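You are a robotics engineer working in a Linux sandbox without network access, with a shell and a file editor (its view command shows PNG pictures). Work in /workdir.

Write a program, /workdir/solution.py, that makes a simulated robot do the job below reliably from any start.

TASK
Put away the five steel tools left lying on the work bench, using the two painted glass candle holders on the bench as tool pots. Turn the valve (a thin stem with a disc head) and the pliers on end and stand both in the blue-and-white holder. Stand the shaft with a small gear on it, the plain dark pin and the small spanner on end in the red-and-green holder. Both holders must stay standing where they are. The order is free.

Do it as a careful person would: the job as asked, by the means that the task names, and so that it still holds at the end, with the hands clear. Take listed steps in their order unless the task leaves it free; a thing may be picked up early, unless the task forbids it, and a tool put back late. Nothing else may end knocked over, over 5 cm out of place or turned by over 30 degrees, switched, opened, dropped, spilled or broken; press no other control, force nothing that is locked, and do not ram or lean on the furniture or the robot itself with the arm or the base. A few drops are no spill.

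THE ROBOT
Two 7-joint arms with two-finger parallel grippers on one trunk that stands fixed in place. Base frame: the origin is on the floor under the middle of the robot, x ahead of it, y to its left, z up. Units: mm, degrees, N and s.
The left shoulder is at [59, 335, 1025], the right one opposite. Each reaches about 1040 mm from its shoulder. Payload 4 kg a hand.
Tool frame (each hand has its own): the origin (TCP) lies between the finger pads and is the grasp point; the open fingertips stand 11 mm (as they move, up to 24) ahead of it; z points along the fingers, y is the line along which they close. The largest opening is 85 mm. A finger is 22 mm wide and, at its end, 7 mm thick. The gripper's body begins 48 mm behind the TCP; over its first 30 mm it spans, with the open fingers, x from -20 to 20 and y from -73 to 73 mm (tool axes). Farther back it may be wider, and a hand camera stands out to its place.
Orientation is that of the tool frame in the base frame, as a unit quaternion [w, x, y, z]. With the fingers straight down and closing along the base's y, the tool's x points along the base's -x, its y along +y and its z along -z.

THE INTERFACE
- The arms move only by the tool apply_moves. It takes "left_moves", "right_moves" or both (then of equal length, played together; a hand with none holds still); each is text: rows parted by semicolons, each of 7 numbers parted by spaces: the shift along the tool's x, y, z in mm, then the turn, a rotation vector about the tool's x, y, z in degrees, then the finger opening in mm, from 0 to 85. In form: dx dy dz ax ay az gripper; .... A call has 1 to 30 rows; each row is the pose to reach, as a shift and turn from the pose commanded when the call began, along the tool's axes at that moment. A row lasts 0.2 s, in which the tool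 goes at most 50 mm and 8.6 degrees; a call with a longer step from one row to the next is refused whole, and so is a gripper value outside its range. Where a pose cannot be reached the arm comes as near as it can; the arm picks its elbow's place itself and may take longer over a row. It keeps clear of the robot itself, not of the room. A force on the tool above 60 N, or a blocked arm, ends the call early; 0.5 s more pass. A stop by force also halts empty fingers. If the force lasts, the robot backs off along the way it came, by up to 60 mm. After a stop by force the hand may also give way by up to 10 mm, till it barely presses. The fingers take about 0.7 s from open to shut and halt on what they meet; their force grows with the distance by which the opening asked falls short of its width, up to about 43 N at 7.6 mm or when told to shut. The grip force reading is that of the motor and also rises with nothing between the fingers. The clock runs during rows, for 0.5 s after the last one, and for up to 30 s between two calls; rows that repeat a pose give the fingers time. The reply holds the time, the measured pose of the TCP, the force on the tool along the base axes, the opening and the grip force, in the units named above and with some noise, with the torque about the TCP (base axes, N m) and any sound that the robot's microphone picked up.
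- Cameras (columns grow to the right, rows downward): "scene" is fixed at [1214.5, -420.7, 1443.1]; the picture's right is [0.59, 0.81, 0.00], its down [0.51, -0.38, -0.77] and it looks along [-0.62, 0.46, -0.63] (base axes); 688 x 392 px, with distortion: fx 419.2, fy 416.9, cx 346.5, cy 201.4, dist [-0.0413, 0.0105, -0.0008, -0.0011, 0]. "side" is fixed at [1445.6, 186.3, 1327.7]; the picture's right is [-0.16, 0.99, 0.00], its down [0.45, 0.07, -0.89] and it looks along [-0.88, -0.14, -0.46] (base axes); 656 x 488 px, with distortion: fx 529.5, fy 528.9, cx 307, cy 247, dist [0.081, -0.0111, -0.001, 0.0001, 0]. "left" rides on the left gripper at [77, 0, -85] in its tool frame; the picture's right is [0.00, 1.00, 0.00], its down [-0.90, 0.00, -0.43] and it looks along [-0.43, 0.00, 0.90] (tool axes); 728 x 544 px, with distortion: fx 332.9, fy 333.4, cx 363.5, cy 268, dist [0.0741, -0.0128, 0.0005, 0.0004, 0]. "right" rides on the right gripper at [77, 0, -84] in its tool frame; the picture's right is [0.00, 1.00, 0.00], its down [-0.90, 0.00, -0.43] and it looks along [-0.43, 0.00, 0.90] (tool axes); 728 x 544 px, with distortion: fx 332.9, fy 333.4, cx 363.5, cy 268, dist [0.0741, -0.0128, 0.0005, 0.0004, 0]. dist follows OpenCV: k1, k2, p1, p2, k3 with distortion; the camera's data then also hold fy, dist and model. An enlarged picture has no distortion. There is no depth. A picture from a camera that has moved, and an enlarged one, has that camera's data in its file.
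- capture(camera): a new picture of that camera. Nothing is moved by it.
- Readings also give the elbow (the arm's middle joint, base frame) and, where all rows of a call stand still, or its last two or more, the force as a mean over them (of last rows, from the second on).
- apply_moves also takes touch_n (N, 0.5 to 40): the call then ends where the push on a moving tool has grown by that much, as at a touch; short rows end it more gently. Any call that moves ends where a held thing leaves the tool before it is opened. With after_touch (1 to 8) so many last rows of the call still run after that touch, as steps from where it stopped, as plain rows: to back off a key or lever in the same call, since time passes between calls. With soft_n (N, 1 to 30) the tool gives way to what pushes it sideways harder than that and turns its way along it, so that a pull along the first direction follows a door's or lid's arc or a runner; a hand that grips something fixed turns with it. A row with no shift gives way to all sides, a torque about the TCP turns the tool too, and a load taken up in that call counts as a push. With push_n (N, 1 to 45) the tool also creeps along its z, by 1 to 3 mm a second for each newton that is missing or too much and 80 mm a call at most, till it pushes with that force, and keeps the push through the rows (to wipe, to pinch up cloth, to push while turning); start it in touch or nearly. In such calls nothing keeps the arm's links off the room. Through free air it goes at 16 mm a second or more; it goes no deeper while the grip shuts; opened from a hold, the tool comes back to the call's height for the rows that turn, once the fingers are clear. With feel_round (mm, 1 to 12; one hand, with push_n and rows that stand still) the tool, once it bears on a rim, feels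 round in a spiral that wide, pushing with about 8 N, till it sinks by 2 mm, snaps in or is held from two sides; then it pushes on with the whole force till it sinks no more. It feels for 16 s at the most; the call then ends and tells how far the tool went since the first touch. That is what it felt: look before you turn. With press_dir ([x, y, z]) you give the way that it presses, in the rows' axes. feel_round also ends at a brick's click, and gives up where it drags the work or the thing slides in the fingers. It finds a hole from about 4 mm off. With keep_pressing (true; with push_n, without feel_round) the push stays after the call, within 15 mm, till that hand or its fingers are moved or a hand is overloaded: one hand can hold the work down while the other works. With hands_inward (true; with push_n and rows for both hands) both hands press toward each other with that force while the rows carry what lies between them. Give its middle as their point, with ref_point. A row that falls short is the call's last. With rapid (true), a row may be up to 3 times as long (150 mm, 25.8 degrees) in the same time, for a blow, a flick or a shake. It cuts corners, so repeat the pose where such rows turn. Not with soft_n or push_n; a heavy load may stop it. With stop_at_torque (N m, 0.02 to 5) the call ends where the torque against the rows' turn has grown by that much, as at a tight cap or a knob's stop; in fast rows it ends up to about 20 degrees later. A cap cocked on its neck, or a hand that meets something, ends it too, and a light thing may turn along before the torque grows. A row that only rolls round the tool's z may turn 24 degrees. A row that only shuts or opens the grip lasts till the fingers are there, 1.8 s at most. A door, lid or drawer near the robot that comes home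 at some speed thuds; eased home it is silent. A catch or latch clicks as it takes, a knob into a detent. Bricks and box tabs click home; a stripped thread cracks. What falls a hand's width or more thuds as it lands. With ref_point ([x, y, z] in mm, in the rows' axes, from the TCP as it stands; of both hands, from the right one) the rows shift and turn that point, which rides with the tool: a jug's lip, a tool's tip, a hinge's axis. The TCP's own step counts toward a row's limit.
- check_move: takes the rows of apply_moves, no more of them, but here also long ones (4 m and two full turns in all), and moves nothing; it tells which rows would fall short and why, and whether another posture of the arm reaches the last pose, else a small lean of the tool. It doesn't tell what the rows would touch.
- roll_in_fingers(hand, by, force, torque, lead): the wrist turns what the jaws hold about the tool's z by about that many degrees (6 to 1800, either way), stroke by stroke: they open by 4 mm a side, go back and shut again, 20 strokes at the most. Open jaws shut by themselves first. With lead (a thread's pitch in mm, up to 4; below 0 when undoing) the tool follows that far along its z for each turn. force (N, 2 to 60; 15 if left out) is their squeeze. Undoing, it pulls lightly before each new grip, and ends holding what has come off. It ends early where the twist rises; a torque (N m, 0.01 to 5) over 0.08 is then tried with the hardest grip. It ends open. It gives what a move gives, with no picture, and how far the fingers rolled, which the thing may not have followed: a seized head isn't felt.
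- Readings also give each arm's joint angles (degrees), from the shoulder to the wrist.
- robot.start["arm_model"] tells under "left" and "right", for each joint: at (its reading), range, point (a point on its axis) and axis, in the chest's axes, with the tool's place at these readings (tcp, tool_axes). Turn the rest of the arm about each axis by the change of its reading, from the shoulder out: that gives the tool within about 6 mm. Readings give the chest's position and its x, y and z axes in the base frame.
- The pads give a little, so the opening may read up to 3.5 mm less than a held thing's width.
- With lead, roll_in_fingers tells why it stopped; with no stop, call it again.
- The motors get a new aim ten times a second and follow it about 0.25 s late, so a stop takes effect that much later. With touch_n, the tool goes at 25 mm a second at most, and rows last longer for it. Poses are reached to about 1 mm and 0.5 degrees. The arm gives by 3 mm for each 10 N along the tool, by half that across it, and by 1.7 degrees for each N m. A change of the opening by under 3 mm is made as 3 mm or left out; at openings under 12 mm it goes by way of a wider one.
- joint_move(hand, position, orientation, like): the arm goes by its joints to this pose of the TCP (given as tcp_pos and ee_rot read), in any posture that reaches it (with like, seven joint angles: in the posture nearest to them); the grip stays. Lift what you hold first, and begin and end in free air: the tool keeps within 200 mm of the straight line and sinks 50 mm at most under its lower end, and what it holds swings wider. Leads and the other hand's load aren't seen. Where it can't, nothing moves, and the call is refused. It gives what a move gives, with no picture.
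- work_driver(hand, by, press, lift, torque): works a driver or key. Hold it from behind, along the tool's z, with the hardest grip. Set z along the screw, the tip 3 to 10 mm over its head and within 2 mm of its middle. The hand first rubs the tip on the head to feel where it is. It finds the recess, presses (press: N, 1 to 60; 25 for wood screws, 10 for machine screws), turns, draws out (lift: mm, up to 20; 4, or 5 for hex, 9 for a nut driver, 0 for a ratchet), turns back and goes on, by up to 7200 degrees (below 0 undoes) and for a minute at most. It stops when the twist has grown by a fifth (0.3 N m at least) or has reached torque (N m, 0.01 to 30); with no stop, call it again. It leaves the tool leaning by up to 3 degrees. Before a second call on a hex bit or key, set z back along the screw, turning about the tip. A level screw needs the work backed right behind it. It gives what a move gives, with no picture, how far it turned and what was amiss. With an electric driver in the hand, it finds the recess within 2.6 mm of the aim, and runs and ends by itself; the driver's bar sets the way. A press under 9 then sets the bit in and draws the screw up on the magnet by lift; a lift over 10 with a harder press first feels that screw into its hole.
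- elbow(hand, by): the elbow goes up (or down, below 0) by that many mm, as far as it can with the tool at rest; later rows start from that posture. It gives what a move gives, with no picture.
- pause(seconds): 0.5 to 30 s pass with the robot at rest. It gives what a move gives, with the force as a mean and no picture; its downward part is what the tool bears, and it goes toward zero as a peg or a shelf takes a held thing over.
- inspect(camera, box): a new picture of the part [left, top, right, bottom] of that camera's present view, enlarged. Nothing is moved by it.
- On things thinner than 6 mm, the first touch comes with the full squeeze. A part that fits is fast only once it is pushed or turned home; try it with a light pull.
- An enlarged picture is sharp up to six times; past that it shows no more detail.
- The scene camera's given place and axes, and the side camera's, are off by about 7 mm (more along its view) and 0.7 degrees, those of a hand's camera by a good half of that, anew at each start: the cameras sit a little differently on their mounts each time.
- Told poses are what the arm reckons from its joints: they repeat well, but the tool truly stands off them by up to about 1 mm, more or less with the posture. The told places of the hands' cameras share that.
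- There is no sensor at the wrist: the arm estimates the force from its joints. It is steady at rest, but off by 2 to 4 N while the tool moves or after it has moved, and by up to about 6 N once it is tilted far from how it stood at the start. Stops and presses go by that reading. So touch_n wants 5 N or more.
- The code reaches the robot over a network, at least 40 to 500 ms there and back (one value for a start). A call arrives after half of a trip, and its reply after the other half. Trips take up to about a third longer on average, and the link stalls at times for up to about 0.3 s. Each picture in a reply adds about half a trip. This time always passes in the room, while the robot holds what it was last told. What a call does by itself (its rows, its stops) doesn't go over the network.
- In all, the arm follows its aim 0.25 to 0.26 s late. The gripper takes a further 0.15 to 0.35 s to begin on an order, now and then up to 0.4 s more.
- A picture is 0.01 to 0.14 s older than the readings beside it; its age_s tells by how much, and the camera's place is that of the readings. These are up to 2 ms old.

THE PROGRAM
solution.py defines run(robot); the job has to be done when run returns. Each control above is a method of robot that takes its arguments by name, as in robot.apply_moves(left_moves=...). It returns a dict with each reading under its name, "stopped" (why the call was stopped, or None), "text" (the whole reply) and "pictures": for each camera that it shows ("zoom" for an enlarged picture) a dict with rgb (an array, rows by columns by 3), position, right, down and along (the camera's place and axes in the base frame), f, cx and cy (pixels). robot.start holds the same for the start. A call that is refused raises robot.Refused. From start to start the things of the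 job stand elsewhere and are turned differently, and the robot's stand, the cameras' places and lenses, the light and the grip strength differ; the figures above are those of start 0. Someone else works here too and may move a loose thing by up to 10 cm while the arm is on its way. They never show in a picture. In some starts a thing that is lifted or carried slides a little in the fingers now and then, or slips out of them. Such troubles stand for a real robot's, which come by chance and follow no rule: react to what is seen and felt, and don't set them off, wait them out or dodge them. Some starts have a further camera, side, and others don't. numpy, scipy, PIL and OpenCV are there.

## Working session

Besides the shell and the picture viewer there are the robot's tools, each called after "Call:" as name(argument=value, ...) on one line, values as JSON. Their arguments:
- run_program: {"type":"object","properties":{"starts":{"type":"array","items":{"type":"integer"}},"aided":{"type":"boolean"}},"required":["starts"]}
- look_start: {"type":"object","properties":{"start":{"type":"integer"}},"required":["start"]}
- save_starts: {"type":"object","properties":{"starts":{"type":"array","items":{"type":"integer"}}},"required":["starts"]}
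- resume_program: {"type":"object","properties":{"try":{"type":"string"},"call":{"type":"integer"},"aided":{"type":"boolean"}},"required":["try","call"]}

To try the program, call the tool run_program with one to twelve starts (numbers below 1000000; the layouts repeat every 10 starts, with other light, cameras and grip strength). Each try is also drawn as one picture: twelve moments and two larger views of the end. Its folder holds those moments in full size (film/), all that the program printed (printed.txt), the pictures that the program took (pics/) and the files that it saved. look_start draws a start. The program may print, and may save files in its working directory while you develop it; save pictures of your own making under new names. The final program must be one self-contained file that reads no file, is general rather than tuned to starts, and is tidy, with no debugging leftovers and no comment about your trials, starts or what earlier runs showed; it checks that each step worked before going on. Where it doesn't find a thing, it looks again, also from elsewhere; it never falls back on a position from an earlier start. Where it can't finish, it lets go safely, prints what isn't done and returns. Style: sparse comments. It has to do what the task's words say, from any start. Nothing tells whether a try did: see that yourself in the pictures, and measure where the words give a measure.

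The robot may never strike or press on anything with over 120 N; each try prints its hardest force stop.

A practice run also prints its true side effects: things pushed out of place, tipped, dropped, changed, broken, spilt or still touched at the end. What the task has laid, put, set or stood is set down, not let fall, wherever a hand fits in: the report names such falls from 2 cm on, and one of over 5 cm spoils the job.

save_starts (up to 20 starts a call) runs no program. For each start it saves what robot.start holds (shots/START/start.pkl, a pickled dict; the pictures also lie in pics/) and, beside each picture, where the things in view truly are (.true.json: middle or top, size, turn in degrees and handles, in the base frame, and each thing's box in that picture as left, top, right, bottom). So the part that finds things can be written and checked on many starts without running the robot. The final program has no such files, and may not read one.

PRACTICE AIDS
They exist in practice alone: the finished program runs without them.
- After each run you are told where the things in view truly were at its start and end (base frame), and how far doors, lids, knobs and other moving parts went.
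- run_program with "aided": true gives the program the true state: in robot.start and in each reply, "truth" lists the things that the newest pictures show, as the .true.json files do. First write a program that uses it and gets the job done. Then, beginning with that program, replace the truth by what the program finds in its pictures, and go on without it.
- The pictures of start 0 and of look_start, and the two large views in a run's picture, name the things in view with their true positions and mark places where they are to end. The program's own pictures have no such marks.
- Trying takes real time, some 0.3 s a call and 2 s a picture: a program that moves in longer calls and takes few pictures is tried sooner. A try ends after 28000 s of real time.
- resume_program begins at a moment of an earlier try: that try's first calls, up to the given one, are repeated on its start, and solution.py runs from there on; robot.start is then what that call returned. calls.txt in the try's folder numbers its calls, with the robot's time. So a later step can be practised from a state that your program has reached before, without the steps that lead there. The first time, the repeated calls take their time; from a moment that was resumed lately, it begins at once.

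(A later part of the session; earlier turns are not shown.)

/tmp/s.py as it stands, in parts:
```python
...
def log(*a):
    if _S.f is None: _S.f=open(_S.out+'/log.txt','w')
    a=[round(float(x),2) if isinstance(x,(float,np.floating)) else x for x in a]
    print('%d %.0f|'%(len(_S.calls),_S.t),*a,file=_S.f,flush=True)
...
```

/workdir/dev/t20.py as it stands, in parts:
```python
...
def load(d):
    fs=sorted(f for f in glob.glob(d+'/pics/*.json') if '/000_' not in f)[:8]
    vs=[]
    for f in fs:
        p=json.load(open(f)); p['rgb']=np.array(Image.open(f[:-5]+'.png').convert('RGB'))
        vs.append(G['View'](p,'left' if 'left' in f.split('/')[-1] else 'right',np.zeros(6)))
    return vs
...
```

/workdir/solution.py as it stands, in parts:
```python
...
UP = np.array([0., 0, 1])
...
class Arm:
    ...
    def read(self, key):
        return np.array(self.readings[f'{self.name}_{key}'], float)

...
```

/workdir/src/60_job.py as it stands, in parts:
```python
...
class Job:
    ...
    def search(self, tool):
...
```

```bash
cd /workdir; for r in 025 026 027 028 029; do python3 dev/dn.py $r spanner pin shaft 2>/dev/null; done > /tmp/dn.txt; wc -l /tmp/dn.txt; awk -F"-> " '{print $2}' /tmp/dn.txt | sort | uniq -c | sort -k2 | tr '\n' ' '; echo; grep -E "\['(1[6-9]|[2-9][0-9])'\]" /tmp/dn.txt; grep -v "travel\|spot\|backdrop\|touch" runs/033_start310/log.txt | cut -c1-260 | sed -n '/PLAN gear/,/stood/p'
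```

```text
30 /tmp/dn.txt
      2 ['4']       2 ['5']       9 ['6']       7 ['7']       8 ['8']       2 ['9'] 
93 199| PLAN gear shaft left (1, -40, 9, 35, 1, 0, 0) 0.0 1.1
95 208| post 3.3 [ 130.  225. -150.] [0.2 1.  0. ]
106 232| grip 9.2 9 33.1 [ 2.1  0.2 -0.6] [ 0.9  0.1 -0.2]
108 234| route (0, 0, 35) False [111. 128. 130. 140. 142. 155. 158. 178.]
108 234| route (0, 0, 70) False [111. 131. 130. 140. 142. 154. 158. 178.]
108 234| route (0, -90, 35) False [111. 135. 130. 142. 140. 152. 158. 174.]
108 234| route (0, 0, 110) False [111. 135. 130. 140. 142. 154. 158. 178.]
108 234| route (0, -90, 70) False [111. 139. 130. 142. 140. 152. 158. 175.]
108 234| route (-70, 0, 70) False [111.  96.  69.  75.  72.  89.  97. 150.]
108 234| route (-70, 90, 35) False [111.  92.  69.  74.  72.  91.  99. 160.]
108 234| route (0, 90, 110) False [111. 130. 130. 139. 142. 154. 160. 186.]
108 234| route (0, -90, 110) False [111. 144. 130. 142. 140. 152. 158. 176.]
108 234| route (0, 0, 160) False [111. 142. 130. 140. 142. 154. 158. 180.]
108 234| route (-150, 0, 35) False [111.  53.   0.   1.   0.  15.  27. 114.]
108 234| route (-70, 0, 110) False [111. 100.  69.  74.  72.  89.  97. 151.]
108 234| route (-70, 90, 70) False [111.  93.  69.  73.  72.  90.  99. 159.]
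108 234| route (-70, -90, 70) False [111. 103.  69.  76.  70.  86.  97. 146.]
108 234| route (-150, 90, 0) False [111.  52.   0.   0.   0.  18.  29. 126.]
108 234| route (70, -90, 110) True [111. 182. 192. 208. 210. 217. 220. 204.]
114 247| holder red 0.62 [ 834.  -177.9  800. ] err[ 0.  -2.9]
114 247| held [ 2.8  1.2 -2.9] 0.98 0.77
114 247| in hand 0.98 err[-3.6 -0.1  1.1] tilt 9/84 err[-0.2 -0.6 -1.3] tilt 9/81
114 247| place 0.7 lean 6.0 dir -175.0 [-13.7  -1.2   6.4] 40.58
117 251| holder red 0.6 [ 834.5 -177.   800. ] err[ 0.5 -2. ]
117 251| held [1.1 0.9 0.6] 0.95 0.73
117 251| in hand 0.95 err[-0.3 -1.1 -0.1] tilt 7/84 err[ 0.2 -1.2 -1.2] tilt 7/84
117 251| place 0.5 lean 6.0 dir -175.0 [-13.7  -1.2   6.4] 1.88
121 262| floor -2.4 [ 0.5  2.2 -0.2] 9.2
123 262| holder red 0.72 [ 834.  -177.4  800. ] err[ 0.  -2.4]
123 262| down err[-0.1  0.2  0.6] tilt 7/84
124 265| release 24
129 270| holder red 0.67 [ 833.6 -177.9  800. ] err[-0.4 -2.9]
129 270| standing [32.9  6.8 -2. ] 0.83 0.57
129 270| standing [38.7 16.2 -2.7] 0.94 0.61
129 270| standing [43.2 31.7 -3.9] 0.93 0.68
129 270| stood 0.94 err[ -9.5 -16.4   7.8] tilt 41/68 [('spanner', 'err[-3.2 -1.8  0. ] tilt 5/86'), ('pin', 'err[-0.2 -3.1 -0.3] tilt 7/83'), ('gear shaft', 'err[-20.6 -10.2  11.6] tilt 41/84')]
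```

```bash
cd /workdir; cat dev/hyb.py; cat dev/e5.py | head -40; python3 - <<'E'
import pickle
s,c=pickle.load(open('runs/033_start319/calls.pkl','rb'))
for i in range(43,52):
    n,k,r=c[i]; print(i+1,n,{a:(b[:150] if isinstance(b,str) else b) for a,b in k.items()},r.get('time_s'),r.get('right_tcp_pos'),r.get('right_contact_force'),r.get('right_width'))
print([t for t in c[46][2]['truth'] if 'spanner' in t['name']])
print(c[47][2]['text'][:1500])
E
```

```text
# practice only: the first N replies come from a recorded try, then the live robot takes over
class _Hybrid:
    def __init__(s,r,d,n):
        s._r=r; s.Refused=r.Refused; s.start,s.calls=_pk.load(open('/workdir/runs/%s/calls.pkl'%d,'rb')); s.n=n; s.i=0
    def __getattr__(s,name):
        def call(**k):
            if s.i>=s.n: return getattr(s._r,name)(**k)
            n,_,r=s.calls[s.i]; s.i+=1
            assert n==name,('diverged',s.i,n,name)
            if isinstance(r,str): raise s.Refused(r)
            return r
        return call
_run2=run
def run(robot): _run2(_Hybrid(robot,TRY,CALL))
def run(robot):
    rd=dict(robot.start)
    robot.start['pictures']=robot.capture(camera='left')['pictures']; a=Arm(robot,'left',rd)
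    def show(tag):
        r=robot.inspect(camera='side' if 0 else 'right',box=[250,150,480,322])
        print(tag,a.pose[:3,3].round(1),a.width,[(t['name'][:7],t['centre'],t.get('tilt')) for t in r['truth'] if t['name'] in('old spanner','steel drift pin','pinion shaft')])
    show('before')
    a.fingers(18); show('open'); a.wait(1); show('wait')
    d=unit(0.5*UP-a.pose[:3,2])
    for i in range(4):
        a.nudge(8*d); show('back')
44 apply_moves {'right_moves': '0.86 -0.05 1.57 -0.01 -0.03 0.04 0.00;1.73 -0.10 3.13 -0.01 -0.05 0.09 0.00;2.59 -0.15 4.70 -0.02 -0.08 0.13 0.00;3.45 -0.21 6.27 -0.03 -0.10 0.18 0.0', 'touch_n': 8} 111.3 [789.6, -97.2, 902.0] [0.4, 0.2, 1.5] 23.9
45 apply_moves {'right_moves': '0.67 -0.02 0.68 -0.00 -0.00 0.01 0.00;1.34 -0.05 1.37 -0.00 -0.00 0.03 0.00;2.01 -0.07 2.05 -0.00 -0.00 0.04 0.00;2.68 -0.09 2.73 -0.01 -0.00 0.06 0.0', 'touch_n': 5} 113.8 [788.3, -96.9, 897.3] [0.1, 0.4, 1.8] 23.9
46 capture {'camera': 'right'} None None None None
47 inspect {'camera': 'left', 'box': [132, 47, 593, 392]} None None None None
48 apply_moves {'right_moves': '0.00 0.00 0.00 0.00 0.00 0.00 32.60;0.00 0.00 0.00 0.00 0.00 0.00 32.60'} 115.7 [788.9, -97.9, 897.2] [1.0, 0.3, 0.3] 33.2
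49 apply_moves {'right_moves': '-1.60 0.08 -7.52 -0.00 0.01 0.01 32.60;-3.20 0.16 -15.04 -0.01 0.02 0.03 32.60;-4.80 0.23 -22.56 -0.01 0.03 0.04 32.60;-6.39 0.31 -30.08 -0.01 0.04 0.'} 117.7 [768.7, -82.7, 945.0] [1.5, 0.0, -0.1] 33.2
50 apply_moves {'right_moves': '-16.02 -0.12 -19.05 0.06 0.07 0.03 32.60;-32.04 -0.24 -38.09 0.11 0.15 0.06 32.60'} 118.7 [768.4, -82.7, 994.2] [0.6, -0.6, -0.7] 33.2
51 apply_moves {'right_moves': '0.00 0.00 0.00 0.00 0.00 0.00 85.00;0.00 0.00 0.00 0.00 0.00 0.00 85.00'} 120.4 [768.4, -82.6, 994.2] [0.4, -0.6, -0.1] 85.1
52 capture {'camera': 'right'} None None None None
[{'name': 'old spanner', 'centre': [803.0, -108.0, 855.0], 'size': [24.0, 4.0, 98.0], 'yaw': 55.0, 'tilt': 6, 'foot_top_z': [806.0, 904.0]}]
time_s: 115.7
left_tcp_pos: [731.1, 95.5, 966.1]
left_ee_rot: [0.379, 0.621, -0.476, 0.494]
left_contact_force: [3.9, -3.5, 0.7]
left_mean force: [3.9, -3.49, 0.79]
left_torque: [0.58, 0.19, -0.16]
left_width: 85.1
left_finger_force: 0.0
left_joint angles: [-21.4, 63.9, -33.4, 71.8, -61.4, 55.5, 123.8]
left_elbow: [408.0, 473.0, 1212.9]
right_tcp_pos: [788.9, -97.9, 897.2]
right_ee_rot: [0.325, 0.282, 0.897, -0.103]
right_contact_force: [1.0, 0.3, 0.3]
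right_mean force: [0.78, 0.3, 0.45]
right_torque: [0.19, -0.03, 0.06]
right_width: 33.2
right_finger_force: 0.0
right_joint angles: [20.8, 63.9, -32.3, 47.4, -108.6, -72.0, -92.1]
right_elbow: [414.2, -201.9, 1213.1]
right joints allow a turn about the tool's z of: [80.0, -260.0]
chest position: [-0.0, 0.2, 1024.7]
chest axes: [[1.0, 0.0, 0.0], [0.0, 1.0, 0.0], [0.0, 0.0, 1.0]]
```

```bash
cd /workdir; cat > dev/x1.py <<'E'
import numpy as np
def run(robot):
    def show(tag,r=None):
        p=robot.inspect(camera='left',box=[250,150,480,322])
        print(tag,r and (r['right_tcp_pos'],r['right_width'],r['right_contact_force']),[(t['name'][:7],t['centre'],t.get('tilt'),t.get('yaw'),t.get('foot_top_z')) for t in p['truth'] if t['name'] in('old spanner','steel drift pin','pinion shaft') and t['centre'][2]>830])
    show('before')
    r=robot.apply_moves(right_moves='0 0 0 0 0 0 32.6;0 0 0 0 0 0 32.6'); show('open',r)
    r=robot.pause(seconds=1); show('wait',r)
    for i in range(3):
        r=robot.apply_moves(right_moves='-1.60 0.08 -7.52 0 0 0 32.6'); show('back',r)
E
cp dev/x1.py solution.py
```

```text
(no output)
```

Call:
resume_program(try="033_start319", call=47, aided=true)

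```text
start 319: the program ran to its end; ended at 120 s after 11 calls; force stops 0; side effects: none; picture: runs/034_start319/film.png
truly, at the start (base frame, mm): engine valve middle [772.0, 154.0, 810.0], turned 32.0 degrees; candle holder top [658.0, 59.0, 806.0], turned 27.0 degrees; pinion shaft middle [664.0, 300.0, 812.0], turned -90.0 degrees; candle holder top [781.0, -92.0, 806.0], turned 146.0 degrees; steel drift pin middle [733.0, -300.0, 805.0], turned -90.0 degrees; old spanner middle [671.0, -200.0, 802.0], turned -90.0 degrees; pair of pliers middle [702.0, 423.0, 804.0], turned -90.0 degrees; painted candle holder middle [658.0, 59.0, 837.0], turned 89.0 degrees; painted candle holder middle [781.0, -92.0, 837.0], turned -144.0 degrees; pliers handle middle [688.0, 415.0, 805.0], turned to -0.0 degrees (shut 0.0, open 28.0)
truly, at the end (base frame, mm): engine valve middle [772.0, 154.0, 810.0], turned 32.0 degrees; candle holder top [658.0, 59.0, 806.0], turned 27.0 degrees; pinion shaft middle [664.0, 300.0, 812.0], turned -90.0 degrees; candle holder top [781.0, -92.0, 806.0], turned 146.0 degrees; steel drift pin middle [733.0, -300.0, 805.0], turned -90.0 degrees; old spanner middle [781.0, -93.0, 844.0], turned 53.0 degrees; pair of pliers middle [702.0, 423.0, 804.0], turned -90.0 degrees; painted candle holder middle [781.0, -92.0, 837.0], turned -144.0 degrees; painted candle holder middle [658.0, 59.0, 837.0], turned 89.0 degrees; corded bracelet middle [900.0, -140.0, 808.0], turned -90.0 degrees; leather key fob middle [900.0, 40.0, 803.0], turned -90.0 degrees; brown fob rivet middle [900.0, 55.0, 810.0], slid to 0.0 (shut 0.0, open 3.0); ribbon bracelet middle [975.0, -50.0, 812.0], turned -90.0 degrees; brown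 fob key ring middle [900.0, 82.0, 803.0], turned to -0.1 degrees (shut -120.0, open 120.0); care card middle [885.0, 178.0, 801.0], turned -90.0 degrees; leather key fob middle [965.0, 40.0, 803.0], turned -90.0 degrees
truly, parts that move: pliers handle turns from 0 (shut) to 28 (open) degrees: -0 at the start, -0 to -0 on the way, -0 at the end; brown fob key ring turns from -120 (shut) to 120 (open) degrees: -0.1 at the start, -0.1 to -0.1 on the way, -0.1 at the end; brown fob rivet slides from 0 (shut) to 3 (open) mm: 0 at the start, 0 to 0 on the way, 0 at the end; press lever turns from 0 (shut) to 63 (open) degrees: -0 at the start, -0 to -0 on the way, -0 at the end; tool drawer slides from 0 (shut) to 320 (open) mm: 0 at the start, 0 to 0 on the way, 0 at the end; strap drawer slides from 0 (shut) to 320 (open) mm: 0 at the start, 0 to 0 on the way, 0 at the end; teal fob rivet slides from 0 (shut) to 3 (open) mm: 0 at the start, 0 to 0 on the way, 0 at the end; teal fob key ring turns from -120 (shut) to 120 (open) degrees: -0.1 at the start, -0.1 to -0.1 on the way, -0.1 at the end
before None [('old spa', [803.0, -108.0, 855.0], 6, 55.0, [806.0, 904.0])]
open ([789.0, -98.0, 897.3], 33.2, [1.0, 0.3, 0.6]) [('old spa', [781.0, -93.0, 844.0], 42, 53.0, [806.0, 882.0])]
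wait ([789.0, -98.0, 897.5], 33.2, [1.0, 0.5, 0.3]) [('old spa', [781.0, -93.0, 844.0], 42, 53.0, [806.0, 882.0])]
back ([786.4, -95.5, 904.0], 33.2, [1.1, -0.6, 0.1]) [('old spa', [781.0, -93.0, 844.0], 42, 53.0, [806.0, 882.0])]
back ([783.5, -93.1, 911.1], 33.2, [0.3, -0.3, -0.3]) [('old spa', [781.0, -93.0, 844.0], 42, 53.0, [806.0, 882.0])]
back ([780.3, -91.5, 916.8], 33.2, [0.7, -0.3, -0.7]) [('old spa', [781.0, -93.0, 844.0], 42, 53.0, [806.0, 882.0])]
```

```bash
cd /workdir; cat > dev/x1.py <<'E'
import numpy as np,glob
from scipy.spatial.transform import Rotation as Rot
HAND,OBS,DIR,W,BASE='right','left',-35,23.9,35
def run(robot):
    n=max(int(d.split('/')[-1][:3]) for d in glob.glob('/workdir/runs/*_start*'))-BASE
    def show(tag,r=None):
        p=robot.inspect(camera=OBS,box=[250,150,480,322])
        print(tag,r and (r[HAND+'_tcp_pos'],r[HAND+'_width'],r[HAND+'_finger_force'],r[HAND+'_contact_force']),[(t['name'][:7],t['centre'],t.get('tilt'),t.get('yaw')) for t in p['truth'] if t['name'] in('old spanner','steel drift pin','pinion shaft') and t['centre'][2]>830])
    r=robot.pause(seconds=0.5); show('variant %d'%n,r)
    R=Rot.from_quat(np.roll(r[HAND+'_ee_rot'],-1)).as_matrix()
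    out=np.array([np.cos(np.radians(DIR)),np.sin(np.radians(DIR)),0]); UP=np.array([0,0,1.])
    def mv(d,w,k=2,**o):
        d=np.zeros(3)+d
        r=robot.apply_moves(**{HAND+'_moves':';'.join(['%.2f %.2f %.2f 0 0 0 %.1f'%(*(d@R),w)]*k)},**o); show('mv %s %.1f'%(d.round(1),w),r)
    if n==0:
        for w in (W-3,W,W+3,W+9): mv(0,w)
    if n==1: mv(-1.5*out,0); mv(0,W+9)
    if n==2: mv(1.5*out,0); mv(0,W+9)
    if n==3: mv(1*UP,0); mv(0,W+9)
    if n==4: mv(-1.5*UP,0); mv(0,W+9)
E
cp dev/x1.py solution.py; ls runs | tail -2
```

```text
033_start319
034_start319
```

Call:
resume_program(try="033_start319", call=47, aided=true)

```text
start 319: the program ran to its end; ended at 122 s after 10 calls; force stops 0; side effects: none; picture: runs/035_start319/film.png
truly, at the start (base frame, mm): engine valve middle [772.0, 154.0, 810.0], turned 32.0 degrees; candle holder top [658.0, 59.0, 806.0], turned 27.0 degrees; pinion shaft middle [664.0, 300.0, 812.0], turned -90.0 degrees; candle holder top [781.0, -92.0, 806.0], turned 146.0 degrees; steel drift pin middle [733.0, -300.0, 805.0], turned -90.0 degrees; old spanner middle [671.0, -200.0, 802.0], turned -90.0 degrees; pair of pliers middle [702.0, 423.0, 804.0], turned -90.0 degrees; painted candle holder middle [658.0, 59.0, 837.0], turned 89.0 degrees; painted candle holder middle [781.0, -92.0, 837.0], turned -144.0 degrees; pliers handle middle [688.0, 415.0, 805.0], turned to -0.0 degrees (shut 0.0, open 28.0)
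truly, at the end (base frame, mm): engine valve middle [772.0, 154.0, 810.0], turned 32.0 degrees; candle holder top [658.0, 59.0, 806.0], turned 27.0 degrees; pinion shaft middle [664.0, 300.0, 812.0], turned -90.0 degrees; candle holder top [781.0, -92.0, 806.0], turned 146.0 degrees; steel drift pin middle [733.0, -300.0, 805.0], turned -90.0 degrees; old spanner middle [802.0, -107.0, 855.0], turned 54.0 degrees; pair of pliers middle [702.0, 423.0, 804.0], turned -90.0 degrees; painted candle holder middle [781.0, -92.0, 837.0], turned -144.0 degrees; corded bracelet middle [900.0, -140.0, 808.0], turned -90.0 degrees; painted candle holder middle [658.0, 59.0, 837.0], turned 89.0 degrees; leather key fob middle [900.0, 40.0, 803.0], turned -90.0 degrees; ribbon bracelet middle [975.0, -50.0, 812.0], turned -90.0 degrees; brown fob key ring middle [900.0, 82.0, 803.0], turned to -0.1 degrees (shut -120.0, open 120.0); care card middle [885.0, 178.0, 801.0], turned -90.0 degrees; leather key fob middle [965.0, 40.0, 803.0], turned -90.0 degrees; teal fob rivet middle [965.0, 55.0, 810.0], slid to 0.0 (shut 0.0, open 3.0)
truly, parts that move: pliers handle turns from 0 (shut) to 28 (open) degrees: -0 at the start, -0 to -0 on the way, -0 at the end; brown fob key ring turns from -120 (shut) to 120 (open) degrees: -0.1 at the start, -0.1 to -0.1 on the way, -0.1 at the end; teal fob rivet slides from 0 (shut) to 3 (open) mm: 0 at the start, 0 to 0 on the way, 0 at the end
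variant 0 ([788.7, -97.6, 897.4], 23.9, 30.1, [0.4, 0.6, 0.9]) [('old spa', [804.0, -109.0, 855.0], 6, 55.0)]
mv [0. 0. 0.] 20.9 ([788.6, -97.5, 897.4], 23.9, 18.5, [0.4, 0.5, 0.2]) [('old spa', [804.0, -109.0, 855.0], 6, 55.0)]
mv [0. 0. 0.] 23.9 ([788.9, -97.9, 896.7], 23.9, 1.1, [0.9, -0.2, 0.0]) [('old spa', [802.0, -107.0, 855.0], 10, 54.0)]
mv [0. 0. 0.] 26.9 ([788.9, -98.0, 896.8], 26.8, 0.0, [1.0, -0.1, 0.2]) [('old spa', [802.0, -107.0, 855.0], 10, 54.0)]
mv [0. 0. 0.] 32.9 ([788.9, -98.0, 896.8], 32.9, 0.1, [1.1, -0.1, 0.3]) [('old spa', [802.0, -107.0, 855.0], 10, 54.0)]
```

Call:
resume_program(try="033_start319", call=47, aided=true)

```text
start 319: the program ran to its end; ended at 118 s after 6 calls; force stops 0; side effects: none; picture: runs/036_start319/film.png
truly, at the start (base frame, mm): engine valve middle [772.0, 154.0, 810.0], turned 32.0 degrees; candle holder top [658.0, 59.0, 806.0], turned 27.0 degrees; pinion shaft middle [664.0, 300.0, 812.0], turned -90.0 degrees; candle holder top [781.0, -92.0, 806.0], turned 146.0 degrees; steel drift pin middle [733.0, -300.0, 805.0], turned -90.0 degrees; old spanner middle [671.0, -200.0, 802.0], turned -90.0 degrees; pair of pliers middle [702.0, 423.0, 804.0], turned -90.0 degrees; painted candle holder middle [658.0, 59.0, 837.0], turned 89.0 degrees; painted candle holder middle [781.0, -92.0, 837.0], turned -144.0 degrees; pliers handle middle [688.0, 415.0, 805.0], turned to -0.0 degrees (shut 0.0, open 28.0)
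truly, at the end (base frame, mm): engine valve middle [772.0, 154.0, 810.0], turned 32.0 degrees; candle holder top [658.0, 59.0, 806.0], turned 27.0 degrees; pinion shaft middle [664.0, 300.0, 812.0], turned -90.0 degrees; candle holder top [781.0, -92.0, 806.0], turned 146.0 degrees; steel drift pin middle [733.0, -300.0, 805.0], turned -90.0 degrees; old spanner middle [803.0, -109.0, 855.0], turned 55.0 degrees; pair of pliers middle [702.0, 423.0, 804.0], turned -90.0 degrees; painted candle holder middle [781.0, -92.0, 837.0], turned -144.0 degrees; corded bracelet middle [900.0, -140.0, 808.0], turned -90.0 degrees; painted candle holder middle [658.0, 59.0, 837.0], turned 89.0 degrees; leather key fob middle [900.0, 40.0, 803.0], turned -90.0 degrees; ribbon bracelet middle [975.0, -50.0, 812.0], turned -90.0 degrees; brown fob key ring middle [900.0, 82.0, 803.0], turned to -0.1 degrees (shut -120.0, open 120.0); care card middle [885.0, 178.0, 801.0], turned -90.0 degrees; leather key fob middle [965.0, 40.0, 803.0], turned -90.0 degrees; teal fob rivet middle [965.0, 55.0, 810.0], slid to 0.0 (shut 0.0, open 3.0)
truly, parts that move: pliers handle turns from 0 (shut) to 28 (open) degrees: -0 at the start, -0 to -0 on the way, -0 at the end; brown fob key ring turns from -120 (shut) to 120 (open) degrees: -0.1 at the start, -0.1 to -0.1 on the way, -0.1 at the end; teal fob rivet slides from 0 (shut) to 3 (open) mm: 0 at the start, 0 to 0 on the way, 0 at the end
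variant 1 ([788.7, -97.6, 897.4], 23.9, 30.1, [0.4, 0.7, 0.8]) [('old spa', [804.0, -109.0, 855.0], 6, 55.0)]
mv [-1.2  0.9  0. ] 0.0 ([788.1, -97.2, 897.2], 23.9, 29.9, [1.2, 0.0, 0.2]) [('old spa', [803.0, -108.0, 855.0], 6, 55.0)]
mv [0. 0. 0.] 32.9 ([788.1, -97.1, 897.2], 33.2, 0.1, [1.1, -0.1, 0.3]) [('old spa', [803.0, -109.0, 855.0], 5, 55.0)]
```

```bash
cd /workdir; python3 - <<'E'
import glob,re,collections
C=collections.defaultdict(collections.Counter)
for f in sorted(glob.glob('runs/*/log.txt')):
    for l in open(f):
        if '| stood' in l:
            for n,t in re.findall(r"\('([a-z ]+)', 'err\[[^\]]*\] tilt (\d+)/",l)[-1:]: C[n][int(t)]+=1
for n in C: print(n,sorted(C[n].items()))
E
for r in 01 02; do python3 dev/dn.py "$r*" spanner pin shaft pliers 2>/dev/null; done > /tmp/dn.txt; wc -l /tmp/dn.txt; grep -E "\['(1[2-9]|[2-9][0-9])'\]" /tmp/dn.txt | cut -c1-150; grep -n "floor\|down\|release" runs/033_start319/log.txt | sed -n 7,9p | cut -c1-100
```

```text
spanner [(3, 2), (4, 13), (5, 16), (6, 18), (7, 10), (8, 8), (9, 2), (10, 2), (42, 9), (137, 1), (169, 1), (174, 2), (175, 2)]
gear shaft [(0, 1), (4, 3), (5, 13), (6, 11), (7, 17), (8, 14), (9, 10), (10, 2), (11, 1), (12, 1), (29, 1), (37, 1), (40, 1), (41, 3), (42, 4), (172, 2), (174, 1)]
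valve [(180, 83)]
pin [(0, 6), (5, 2), (6, 6), (7, 15), (8, 22), (9, 15), (10, 6), (11, 3), (12, 1), (13, 1), (41, 4), (42, 1), (173, 2)]
pliers [(2, 8), (3, 23), (4, 8), (5, 2), (24, 1), (36, 4), (37, 1), (157, 1), (163, 1), (168, 1)]
pair of pliers [(0, 2), (2, 2), (3, 21), (4, 4), (5, 2), (36, 1)]
116 /tmp/dn.txt
rt0 pliers 1, -43, 19.4, lean ('4.0', '-5.0') f -1.1 [ 1.3 -0.7  1.4] h err[-0.6  0.2] | r 23.8 z 78 tilt 5 -> ['36']
rt1 pliers 1, -43, 19.4, lean ('5.0', '-15.0') f -0.3 [0.5 2.5 2.2] h err[0.2 2.1] | r 24.7 z 78 tilt 4 -> ['24']
rt2 pliers 1, -43, 19.4, lean ('5.0', '-15.0') f -0.2 [-1.4  4.2  3.3] h err[-0.7  0.6] | r 25.1 z 78 tilt 5 -> ['36']
rt5 pliers 1, -43, 19.4, lean ('5.0', '-15.0') f 0.0 [-0.1 -0.1  3.6] h err[-0.2 -0.3] | r 24.2 z 78 tilt 4 -> ['36']
rt6 pliers 1, -43, 19.4, lean ('5.0', '-15.0') f -0.9 [ 1.  -1.   0.4] h err[-0.7  0.1] | r 24.2 z 78 tilt 4 -> ['36']
rt8 shaft 1, -40, 9, 35 lean ('6.0', '-175.0') f 1.6 [0.1 2.9 0.9] h err[ 3.1 -1.3] | r 16.1 z 56 tilt 6 -> ['42']
rt8 pliers 1, -43, 19.4, lean ('5.0', '-15.0') f -0.6 [-0.9 -1.8  4.5] h err[1.6 1. ] | r 24.4 z 78 tilt 4 -> ['37']
100 shaft 1, -40, 9, 35 lean ('6.5', '-175.0') f -1.7 [-2.1 -1.4  1.8] h err[ 0.2 -0.2] | r 18.2 z 56 tilt 7 -> ['42']
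103 spanner 1, -33, 23.6, lean ('6.5', '45.0') f 4.2 [ 2.9 -0.2  2.1] h err[1.2 3. ] | r 22.6 z 49 tilt 7 -> ['42']
103 pin 1, -37, 9, 45 lean ('6.5', '-35.0') f -0.4 [0.8 0.3 2.6] h err[ 1.  -0.4] | r 20.2 z 47 tilt 6 -> ['12']
107 spanner 1, -33, 23.6, lean ('6.5', '-35.0') f -1.5 [-0.8 -0.7  1.5] h err[-1.7  0.3] | r 24.4 z 49 tilt 9 -> ['42']
107 pin 1, -37, 9, 35 lean ('6.5', '55.0') f 0.9 [-2.1  2.4  2.2] h err[-0.5  1.8] | r 23.4 z 47 tilt 7 -> ['41']
107 shaft 1, -40, 9, 35 lean ('6.0', '135.0') f -1.9 [1.4 1.6 1.5] h err[-1.4 -0.9] | r 10.0 z 56 tilt 8 -> ['41']
151 spanner 1, -33, 23.6, lean ('4.5', '-35.0') f 9.2 [0.8 2.7 2.6] h err[1.4 1.7] | r 31.6 z 53 tilt 3 -> ['42']
154 spanner 1, -33, 23.6, lean ('4.5', '65.0') f -7.4 [ 0.7 -0.2  4.2] h err[-1.5  0.7] | r 29.4 z 51 tilt 6 -> ['42']
161 shaft 1, -40, 9, 35 lean ('6.0', '-175.0') f -0.1 [-0.1 -1.5  1.8] h err[-1.8 -0.1] | r 19.1 z 56 tilt 7 -> ['42']
163 pin -1, 37, 9, 7, lean ('7.0', '65.0') f -0.5 [0.9 5.5 1.4] h err[0.  0.8] | r 25.5 z 47 tilt 6 -> ['41']
98:124 271| floor -0.9 [-1.1  1.4  1.6] 9.1
100:126 271| down err[1.4 1.1 0.1] tilt 5/84
101:127 274| release 24
```

```bash
cd /workdir; python3 dev/dn.py "033" spanner pin shaft pliers >> /tmp/dn.txt; python3 dev/dn.py "030" spanner pin shaft pliers >> /tmp/dn.txt; python3 - <<'E'
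import re,numpy as np
H={'spanner':49,'pin':46.5,'shaft':56.5,'pliers':78}
rows={k:[] for k in H}
for l in open('/tmp/dn.txt'):
    m=re.search(r"^(\S+) (\w+) (\S+), .*lean \('(\S+)', '(\S+)'\) f (\S+) .*r (\S+) z (\S+) tilt (\d+) -> \['(\d+)'\]",l)
    if not m: continue
    n=m[2]; r=float(m[7]); t=int(m[9]); t=min(t,180-t); o=int(m[10]); o=min(o,180-o)
    foot=r-H[n]*np.sin(np.radians(t)); rim=foot+69*np.tan(np.radians(t))
    rows[n].append((round(rim,1),round(foot,1),t,o,m[1],m[4],m[6]))
for n,v in rows.items():
    print(n,'(rim r/foot r/tilt->after)'); print('  '.join('%.1f/%.1f/%d>%s'%(a,b,t,('**%d**'%o if o>14 else o)) for a,b,t,o,*_ in sorted(v)))
E
```

```text
spanner (rim r/foot r/tilt->after)
25.1/16.6/7>**42**  26.1/18.9/6>9  26.9/19.7/6>8  27.3/20.1/6>7  27.6/20.4/6>7  27.6/20.4/6>8  27.7/16.7/9>**42**  27.7/20.5/6>7  27.8/21.7/5>6  28.0/19.5/7>8  28.3/21.1/6>7  28.3/21.1/6>8  28.3/21.1/6>8  28.3/23.5/4>6  28.4/22.3/5>7  28.6/22.5/5>5  28.6/22.5/5>5  28.7/22.6/5>5  28.7/23.9/4>4  29.1/23.0/5>4  29.1/23.0/5>4  29.1/23.0/5>6  29.1/24.3/4>5  29.3/22.1/6>**42**  29.5/23.4/5>6  29.7/22.5/6>6  29.8/23.7/5>6  29.8/23.7/5>6  29.8/25.0/4>5  30.3/21.8/7>7  30.4/24.3/5>5  31.5/24.3/6>**42**  32.7/29.0/3>**42**
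pin (rim r/foot r/tilt->after)
22.6/15.3/6>12  24.4/15.9/7>10  25.0/17.7/6>10  25.2/16.7/7>11  25.3/16.8/7>9  25.4/18.1/6>8  26.2/15.2/9>11  26.2/17.7/7>**41**  26.4/17.9/7>9  26.4/17.9/7>9  26.6/19.3/6>10  26.8/17.1/8>10  27.0/17.3/8>8  27.1/17.4/8>9  27.2/18.7/7>8  27.2/19.9/6>8  27.4/18.9/7>7  27.9/18.2/8>8  27.9/18.2/8>9  27.9/19.4/7>7  27.9/19.4/7>8  27.9/20.6/6>**41**  28.3/18.6/8>8  28.3/19.8/7>7  28.3/19.8/7>9  28.4/17.4/9>11  28.6/20.1/7>8  28.7/19.0/8>8  28.7/19.0/8>8  28.8/20.3/7>7  28.9/20.4/7>9  29.3/19.6/8>9  29.4/20.9/7>7
shaft (rim r/foot r/tilt->after)
11.8/2.1/8>**41**  17.4/10.2/6>**42**  18.2/12.2/5>8  18.3/11.1/6>9  19.2/18.0/1>0  19.3/12.1/6>9  19.4/12.2/6>6  19.4/12.2/6>7  19.4/12.2/6>8  19.5/12.3/6>7  19.6/11.1/7>9  19.7/11.2/7>8  19.7/11.2/7>9  19.7/11.2/7>9  19.7/11.2/7>10  19.8/11.3/7>**42**  20.1/14.1/5>7  20.3/13.1/6>7  20.3/13.1/6>8  20.4/13.2/6>8  20.5/13.3/6>7  20.5/13.3/6>7  20.6/12.1/7>7  20.7/12.2/7>8  20.7/12.2/7>8  20.7/12.2/7>8  20.7/12.2/7>**42**  20.8/11.1/8>9  20.9/11.2/8>8  21.0/12.5/7>**41**  21.6/13.1/7>8  21.7/15.7/5>**40**  21.9/17.1/4>4
pliers (rim r/foot r/tilt->after)
23.0/17.0/5>**36**  23.5/21.1/2>5  23.6/18.8/4>**36**  23.6/18.8/4>**36**  23.8/19.0/4>**37**  24.1/19.3/4>**24**  24.3/18.3/5>**36**  24.6/21.0/3>3  24.7/21.1/3>4  24.7/22.3/2>3  25.0/21.4/3>3  25.0/21.4/3>4  25.2/22.8/2>2  25.2/22.8/2>4  25.3/22.9/2>3  25.3/22.9/2>4  25.3/24.1/1>3  25.6/23.2/2>3  25.7/23.3/2>0  25.7/23.3/2>0  25.7/23.3/2>2  25.7/23.3/2>3  25.7/23.3/2>3  25.9/22.3/3>3  25.9/23.5/2>4  26.1/23.7/2>3  26.1/23.7/2>4  26.2/23.8/2>3  26.3/23.9/2>3  26.3/23.9/2>5  26.4/22.8/3>3  26.4/22.8/3>3  26.4/24.0/2>2
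```

```bash
cd /workdir; python3 - <<'E'
s=open('dev/x1.py').read()
s=s.replace("'right','left',-35,23.9,35","'left','right',-175,9.2,37")
s=s[:s.index("    if n==0:")]+"""    away=np.array(-R[:,2]+0.5*UP); away/=np.linalg.norm(away)
    if n==0: mv(0,33)
    if n==1: mv(-1.5*out,0); mv(0,33)
    if n==2:
        for w in (W-3,W,W+3,33): mv(0,w)
    mv(8*away,33,1); mv(16*away,33,1)
"""
open('dev/x1.py','w').write(s)
E
cp dev/x1.py solution.py; ls runs | tail -1
```

```text
036_start319
```

Call:
resume_program(try="033_start310", call=123, aided=true)

```text
start 310: the program ran to its end; ended at 269 s after 8 calls; force stops 0; side effects: none; picture: runs/037_start310/film.png
truly, at the start (base frame, mm): engine valve middle [822.0, 153.0, 810.0], turned 32.0 degrees; candle holder top [706.0, 33.0, 806.0], turned 123.0 degrees; pinion shaft middle [714.0, 300.0, 812.0], turned -90.0 degrees; candle holder top [834.0, -175.0, 806.0], turned -142.0 degrees; steel drift pin middle [783.0, -300.0, 805.0], turned -90.0 degrees; old spanner middle [721.0, -200.0, 802.0], turned -90.0 degrees; pair of pliers middle [752.0, 423.0, 804.0], turned -90.0 degrees; painted candle holder middle [706.0, 33.0, 837.0], turned -175.0 degrees; painted candle holder middle [834.0, -175.0, 837.0], turned -73.0 degrees; pliers handle middle [738.0, 415.0, 805.0], turned to -0.0 degrees (shut 0.0, open 28.0)
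truly, at the end (base frame, mm): engine valve middle [822.0, 153.0, 810.0], turned 32.0 degrees; candle holder top [706.0, 33.0, 806.0], turned 123.0 degrees; pinion shaft middle [827.0, -179.0, 851.0], turned 74.0 degrees; candle holder top [834.0, -175.0, 806.0], turned -142.0 degrees; steel drift pin middle [861.0, -183.0, 853.0], turned 84.0 degrees; old spanner middle [848.0, -152.0, 855.0], turned 155.0 degrees; pair of pliers middle [752.0, 423.0, 804.0], turned -90.0 degrees; painted candle holder middle [834.0, -175.0, 837.0], turned -72.0 degrees; corded bracelet middle [950.0, -140.0, 808.0], turned -90.0 degrees; painted candle holder middle [706.0, 33.0, 837.0], turned -175.0 degrees; leather strap middle [915.0, -350.0, 802.0], turned -92.0 degrees; leather strap middle [970.0, -330.0, 802.0], turned -90.0 degrees; ribbon bracelet middle [1025.0, -50.0, 812.0], turned -90.0 degrees; leather key fob middle [950.0, 40.0, 803.0], turned -90.0 degrees; brown fob rivet middle [950.0, 55.0, 810.0], slid to 0.0 (shut 0.0, open 3.0); strap drawer middle [807.0, 0.0, 669.0], slid to 0.0 (shut 0.0, open 320.0)
truly, parts that move: pliers handle turns from 0 (shut) to 28 (open) degrees: -0 at the start, -0 to -0 on the way, -0 at the end; brown fob key ring turns from -120 (shut) to 120 (open) degrees: -0.1 at the start, -0.1 to -0.1 on the way, -0.1 at the end; brown fob rivet slides from 0 (shut) to 3 (open) mm: 0 at the start, 0 to 0 on the way, 0 at the end; tag drawer slides from 0 (shut) to 320 (open) mm: 0 at the start, 0 to 0 on the way, 0 at the end; burnisher switch turns from 0 (shut) to 60 (open) degrees: 0 at the start, 0 to 0 on the way, 0 at the end; burnishing wheel turns from 0 (shut) to 360 (open) degrees: -0 at the start, -0 to -0 on the way,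 -0 at the end; strap drawer slides from 0 (shut) to 320 (open) mm: 0 at the start, 0 to 0 on the way, 0 at the end; tool drawer slides from 0 (shut) to 320 (open) mm: 0 at the start, 0 to 0 on the way, 0 at the end
variant 0 ([793.8, -177.0, 911.5], 9.2, 33.2, [0.4, 2.1, -0.7]) [('pinion ', [815.0, -179.0, 862.0], 7, 87.0), ('steel d', [857.0, -186.0, 853.0], 7, 81.0), ('old spa', [848.0, -152.0, 855.0], 5, 155.0)]
mv [0. 0. 0.] 33.0 ([793.8, -177.0, 911.5], 32.6, 0.1, [0.2, 2.3, -1.0]) [('pinion ', [814.0, -172.0, 862.0], 11, 87.0), ('steel d', [857.0, -186.0, 853.0], 7, 81.0), ('old spa', [848.0, -152.0, 855.0], 5, 155.0)]
mv [-5.1  0.8  6.1] 33.0 ([788.6, -175.7, 917.2], 32.6, 0.1, [1.7, 1.0, -0.2]) [('pinion ', [814.0, -172.0, 862.0], 12, 87.0), ('steel d', [857.0, -186.0, 853.0], 7, 81.0), ('old spa', [848.0, -152.0, 855.0], 5, 155.0)]
mv [-10.1   1.6  12.3] 33.0 ([778.4, -174.4, 929.9], 32.6, 0.0, [1.3, 0.8, -0.1]) [('pinion ', [827.0, -179.0, 851.0], 41, 74.0), ('steel d', [861.0, -183.0, 853.0], 0, 84.0), ('old spa', [848.0, -152.0, 855.0], 5, 155.0)]
```

Call:
resume_program(try="033_start310", call=123, aided=true)

```text
start 310: the program ran to its end; ended at 271 s after 10 calls; force stops 0; side effects: none; picture: runs/038_start310/film.png
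truly, at the start (base frame, mm): engine valve middle [822.0, 153.0, 810.0], turned 32.0 degrees; candle holder top [706.0, 33.0, 806.0], turned 123.0 degrees; pinion shaft middle [714.0, 300.0, 812.0], turned -90.0 degrees; candle holder top [834.0, -175.0, 806.0], turned -142.0 degrees; steel drift pin middle [783.0, -300.0, 805.0], turned -90.0 degrees; old spanner middle [721.0, -200.0, 802.0], turned -90.0 degrees; pair of pliers middle [752.0, 423.0, 804.0], turned -90.0 degrees; painted candle holder middle [706.0, 33.0, 837.0], turned -175.0 degrees; painted candle holder middle [834.0, -175.0, 837.0], turned -73.0 degrees; pliers handle middle [738.0, 415.0, 805.0], turned to -0.0 degrees (shut 0.0, open 28.0)
truly, at the end (base frame, mm): engine valve middle [822.0, 153.0, 810.0], turned 32.0 degrees; candle holder top [706.0, 33.0, 806.0], turned 123.0 degrees; pinion shaft middle [827.0, -177.0, 850.0], turned 74.0 degrees; candle holder top [834.0, -175.0, 806.0], turned -142.0 degrees; steel drift pin middle [861.0, -184.0, 853.0], turned 90.0 degrees; old spanner middle [848.0, -152.0, 855.0], turned 155.0 degrees; pair of pliers middle [752.0, 423.0, 804.0], turned -90.0 degrees; painted candle holder middle [834.0, -175.0, 837.0], turned -73.0 degrees; corded bracelet middle [950.0, -140.0, 808.0], turned -90.0 degrees; painted candle holder middle [706.0, 33.0, 837.0], turned -175.0 degrees; leather strap middle [915.0, -350.0, 802.0], turned -92.0 degrees; leather strap middle [970.0, -330.0, 802.0], turned -90.0 degrees; ribbon bracelet middle [1025.0, -50.0, 812.0], turned -90.0 degrees; leather key fob middle [950.0, 40.0, 803.0], turned -90.0 degrees; brown fob rivet middle [950.0, 55.0, 810.0], slid to 0.0 (shut 0.0, open 3.0); brown fob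 key ring middle [950.0, 82.0, 803.0], turned to -0.1 degrees (shut -120.0, open 120.0)
truly, parts that move: pliers handle turns from 0 (shut) to 28 (open) degrees: -0 at the start, -0 to -0 on the way, -0 at the end; brown fob rivet slides from 0 (shut) to 3 (open) mm: 0 at the start, 0 to 0 on the way, 0 at the end; brown fob key ring turns from -120 (shut) to 120 (open) degrees: -0.1 at the start, -0.1 to -0.1 on the way, -0.1 at the end
variant 1 ([793.6, -177.2, 911.6], 9.2, 32.8, [0.4, 2.1, -0.7]) [('pinion ', [815.0, -179.0, 862.0], 7, 87.0), ('steel d', [857.0, -186.0, 853.0], 7, 81.0), ('old spa', [848.0, -152.0, 855.0], 5, 155.0)]
mv [1.5 0.1 0. ] 0.0 ([795.3, -176.6, 911.5], 9.2, 32.9, [0.5, 2.2, -1.0]) [('pinion ', [817.0, -178.0, 862.0], 7, 87.0), ('steel d', [857.0, -186.0, 853.0], 7, 81.0), ('old spa', [848.0, -152.0, 855.0], 5, 155.0)]
mv [0. 0. 0.] 33.0 ([795.2, -176.6, 911.4], 32.6, 0.1, [0.7, 2.3, -1.3]) [('pinion ', [815.0, -171.0, 862.0], 12, 87.0), ('steel d', [857.0, -186.0, 853.0], 7, 81.0), ('old spa', [848.0, -152.0, 855.0], 5, 155.0)]
mv [-5.1  0.8  6.1] 33.0 ([790.1, -175.1, 917.1], 32.6, 0.1, [1.5, 0.5, -0.5]) [('pinion ', [827.0, -177.0, 850.0], 42, 74.0), ('steel d', [861.0, -183.0, 853.0], 1, 90.0), ('old spa', [848.0, -152.0, 855.0], 5, 155.0)]
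mv [-10.1   1.6  12.3] 33.0 ([780.4, -174.0, 929.1], 32.6, 0.1, [1.5, 1.7, -1.2]) [('pinion ', [827.0, -177.0, 850.0], 42, 74.0), ('steel d', [861.0, -184.0, 853.0], 1, 90.0), ('old spa', [848.0, -152.0, 855.0], 5, 155.0)]
```

Call:
resume_program(try="033_start310", call=123, aided=true)

```text
start 310: the program ran to its end; ended at 274 s after 14 calls; force stops 0; side effects: none; picture: runs/039_start310/film.png
truly, at the start (base frame, mm): engine valve middle [822.0, 153.0, 810.0], turned 32.0 degrees; candle holder top [706.0, 33.0, 806.0], turned 123.0 degrees; pinion shaft middle [714.0, 300.0, 812.0], turned -90.0 degrees; candle holder top [834.0, -175.0, 806.0], turned -142.0 degrees; steel drift pin middle [783.0, -300.0, 805.0], turned -90.0 degrees; old spanner middle [721.0, -200.0, 802.0], turned -90.0 degrees; pair of pliers middle [752.0, 423.0, 804.0], turned -90.0 degrees; painted candle holder middle [706.0, 33.0, 837.0], turned -175.0 degrees; painted candle holder middle [834.0, -175.0, 837.0], turned -73.0 degrees; pliers handle middle [738.0, 415.0, 805.0], turned to -0.0 degrees (shut 0.0, open 28.0)
truly, at the end (base frame, mm): engine valve middle [822.0, 153.0, 810.0], turned 32.0 degrees; candle holder top [706.0, 33.0, 806.0], turned 123.0 degrees; pinion shaft middle [813.0, -175.0, 862.0], turned 93.0 degrees; candle holder top [834.0, -175.0, 806.0], turned -142.0 degrees; steel drift pin middle [857.0, -186.0, 853.0], turned 81.0 degrees; old spanner middle [848.0, -152.0, 855.0], turned 155.0 degrees; pair of pliers middle [752.0, 423.0, 804.0], turned -90.0 degrees; painted candle holder middle [834.0, -175.0, 837.0], turned -73.0 degrees; corded bracelet middle [950.0, -140.0, 808.0], turned -90.0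 degrees; painted candle holder middle [706.0, 33.0, 837.0], turned -175.0 degrees; leather strap middle [915.0, -350.0, 802.0], turned -92.0 degrees; leather strap middle [970.0, -330.0, 802.0], turned -90.0 degrees; ribbon bracelet middle [1025.0, -50.0, 812.0], turned -90.0 degrees; leather key fob middle [950.0, 40.0, 803.0], turned -90.0 degrees; brown fob rivet middle [950.0, 55.0, 810.0], slid to 0.0 (shut 0.0, open 3.0); leather wallet middle [950.0, -540.0, 808.0], turned -90.0 degrees
truly, parts that move: pliers handle turns from 0 (shut) to 28 (open) degrees: -0 at the start, -0 to -0 on the way, -0 at the end; brown fob rivet slides from 0 (shut) to 3 (open) mm: 0 at the start, 0 to 0 on the way, 0 at the end; brown fob key ring turns from -120 (shut) to 120 (open) degrees: -0.1 at the start, -0.1 to -0.1 on the way, -0.1 at the end
variant 2 ([793.6, -177.2, 911.6], 9.2, 32.8, [0.3, 2.2, -0.5]) [('pinion ', [815.0, -179.0, 862.0], 7, 87.0), ('steel d', [857.0, -186.0, 853.0], 7, 81.0), ('old spa', [848.0, -152.0, 855.0], 5, 155.0)]
mv [0. 0. 0.] 6.2 ([793.6, -177.2, 911.6], 9.2, 20.7, [0.4, 2.2, -1.0]) [('pinion ', [815.0, -179.0, 862.0], 7, 87.0), ('steel d', [857.0, -186.0, 853.0], 7, 81.0), ('old spa', [848.0, -152.0, 855.0], 5, 155.0)]
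mv [0. 0. 0.] 9.2 ([793.6, -177.1, 911.6], 9.5, 0.1, [0.4, 2.0, -1.1]) [('pinion ', [814.0, -178.0, 862.0], 9, 91.0), ('steel d', [857.0, -186.0, 853.0], 7, 81.0), ('old spa', [848.0, -152.0, 855.0], 5, 155.0)]
mv [0. 0. 0.] 12.2 ([793.6, -177.1, 911.6], 12.2, 0.1, [0.2, 2.1, -1.1]) [('pinion ', [814.0, -177.0, 862.0], 10, 93.0), ('steel d', [857.0, -186.0, 853.0], 7, 81.0), ('old spa', [848.0, -152.0, 855.0], 5, 155.0)]
mv [0. 0. 0.] 33.0 ([793.6, -177.1, 911.6], 33.7, 0.0, [0.5, 2.0, -1.1]) [('pinion ', [813.0, -175.0, 862.0], 10, 93.0), ('steel d', [857.0, -186.0, 853.0], 7, 81.0), ('old spa', [848.0, -152.0, 855.0], 5, 155.0)]
mv [-5.1  0.8  6.1] 33.0 ([788.3, -175.3, 916.9], 33.7, 0.0, [0.9, 2.1, -1.1]) [('pinion ', [813.0, -175.0, 862.0], 10, 93.0), ('steel d', [857.0, -186.0, 853.0], 7, 81.0), ('old spa', [848.0, -152.0, 855.0], 5, 155.0)]
mv [-10.1   1.6  12.3] 33.0 ([778.3, -173.9, 928.7], 33.7, 0.0, [0.2, 0.7, -2.0]) [('pinion ', [813.0, -175.0, 862.0], 10, 93.0), ('steel d', [857.0, -186.0, 853.0], 7, 81.0), ('old spa', [848.0, -152.0, 855.0], 5, 155.0)]
```

```bash
cd /workdir; awk 'NR>=36 && NR<=56 {printf "%s:%s:%s  ", $1,$2,substr($4,1,5)}' runs/032_start306/calls.txt; echo
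cat > dev/x1.py <<'E'
import numpy as np,glob
from scipy.spatial.transform import Rotation as Rot
CASES={40:('right','left',9,0),41:('right','left',9,1),42:('right','left',19,0),43:('right','left',19,1)}
def run(robot):
    n=max(int(d.split('/')[-1][:3]) for d in glob.glob('/workdir/runs/*_start*'))
    HAND,OBS,MORE,staged=CASES[n]
    def show(tag,r=None):
        p=robot.inspect(camera=OBS,box=[200,100,530,346])
        print(tag,r and (r[HAND+'_tcp_pos'],r[HAND+'_width'],r['stopped']),[(t['name'][:7],t['centre'],t.get('tilt'),t.get('yaw')) for t in p['truth'] if t['name'] in('old spanner','steel drift pin','pinion shaft') and t['centre'][2]>830])
    r=robot.pause(seconds=0.5); show('staged %d'%staged,r); W=r[HAND+'_width']
    R=Rot.from_quat(np.roll(r[HAND+'_ee_rot'],-1)).as_matrix(); UP=np.array([0,0,1.])
    def mv(d,w,k=2,**o):
        d=np.zeros(3)+d
        r=robot.apply_moves(**{HAND+'_moves':';'.join(['%.2f %.2f %.2f 0 0 0 %.1f'%(*(d@R),w)]*k)},**o); show('mv %.0f %.1f'%(np.linalg.norm(d),w),r)
    away=np.array(-R[:,2]+0.5*UP); away/=np.linalg.norm(away)
    if staged:
        for w in np.arange(W-3.1,W+MORE-3,3.1): mv(0,w)
    mv(0,W+MORE); mv(8*away,W+MORE,1); mv(16*away,W+MORE,1)
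E
cp dev/x1.py solution.py; ls runs | tail -1
```

```text
36:92.2:joint  37:95.0:joint  38:95.1:captu  39:95.3:inspe  40:97.5:apply  41:97.6:captu  42:97.8:inspe  43:98.9:apply  44:102.3:apply  45:104.1:apply  46:106.4:apply  47:106.5:captu  48:106.7:inspe  49:108.3:apply  50:110.2:apply  51:111.2:apply  52:112.8:apply  53:112.9:captu  54:113.1:inspe  55:116.3:joint  56:118.5:joint  
039_start310
```

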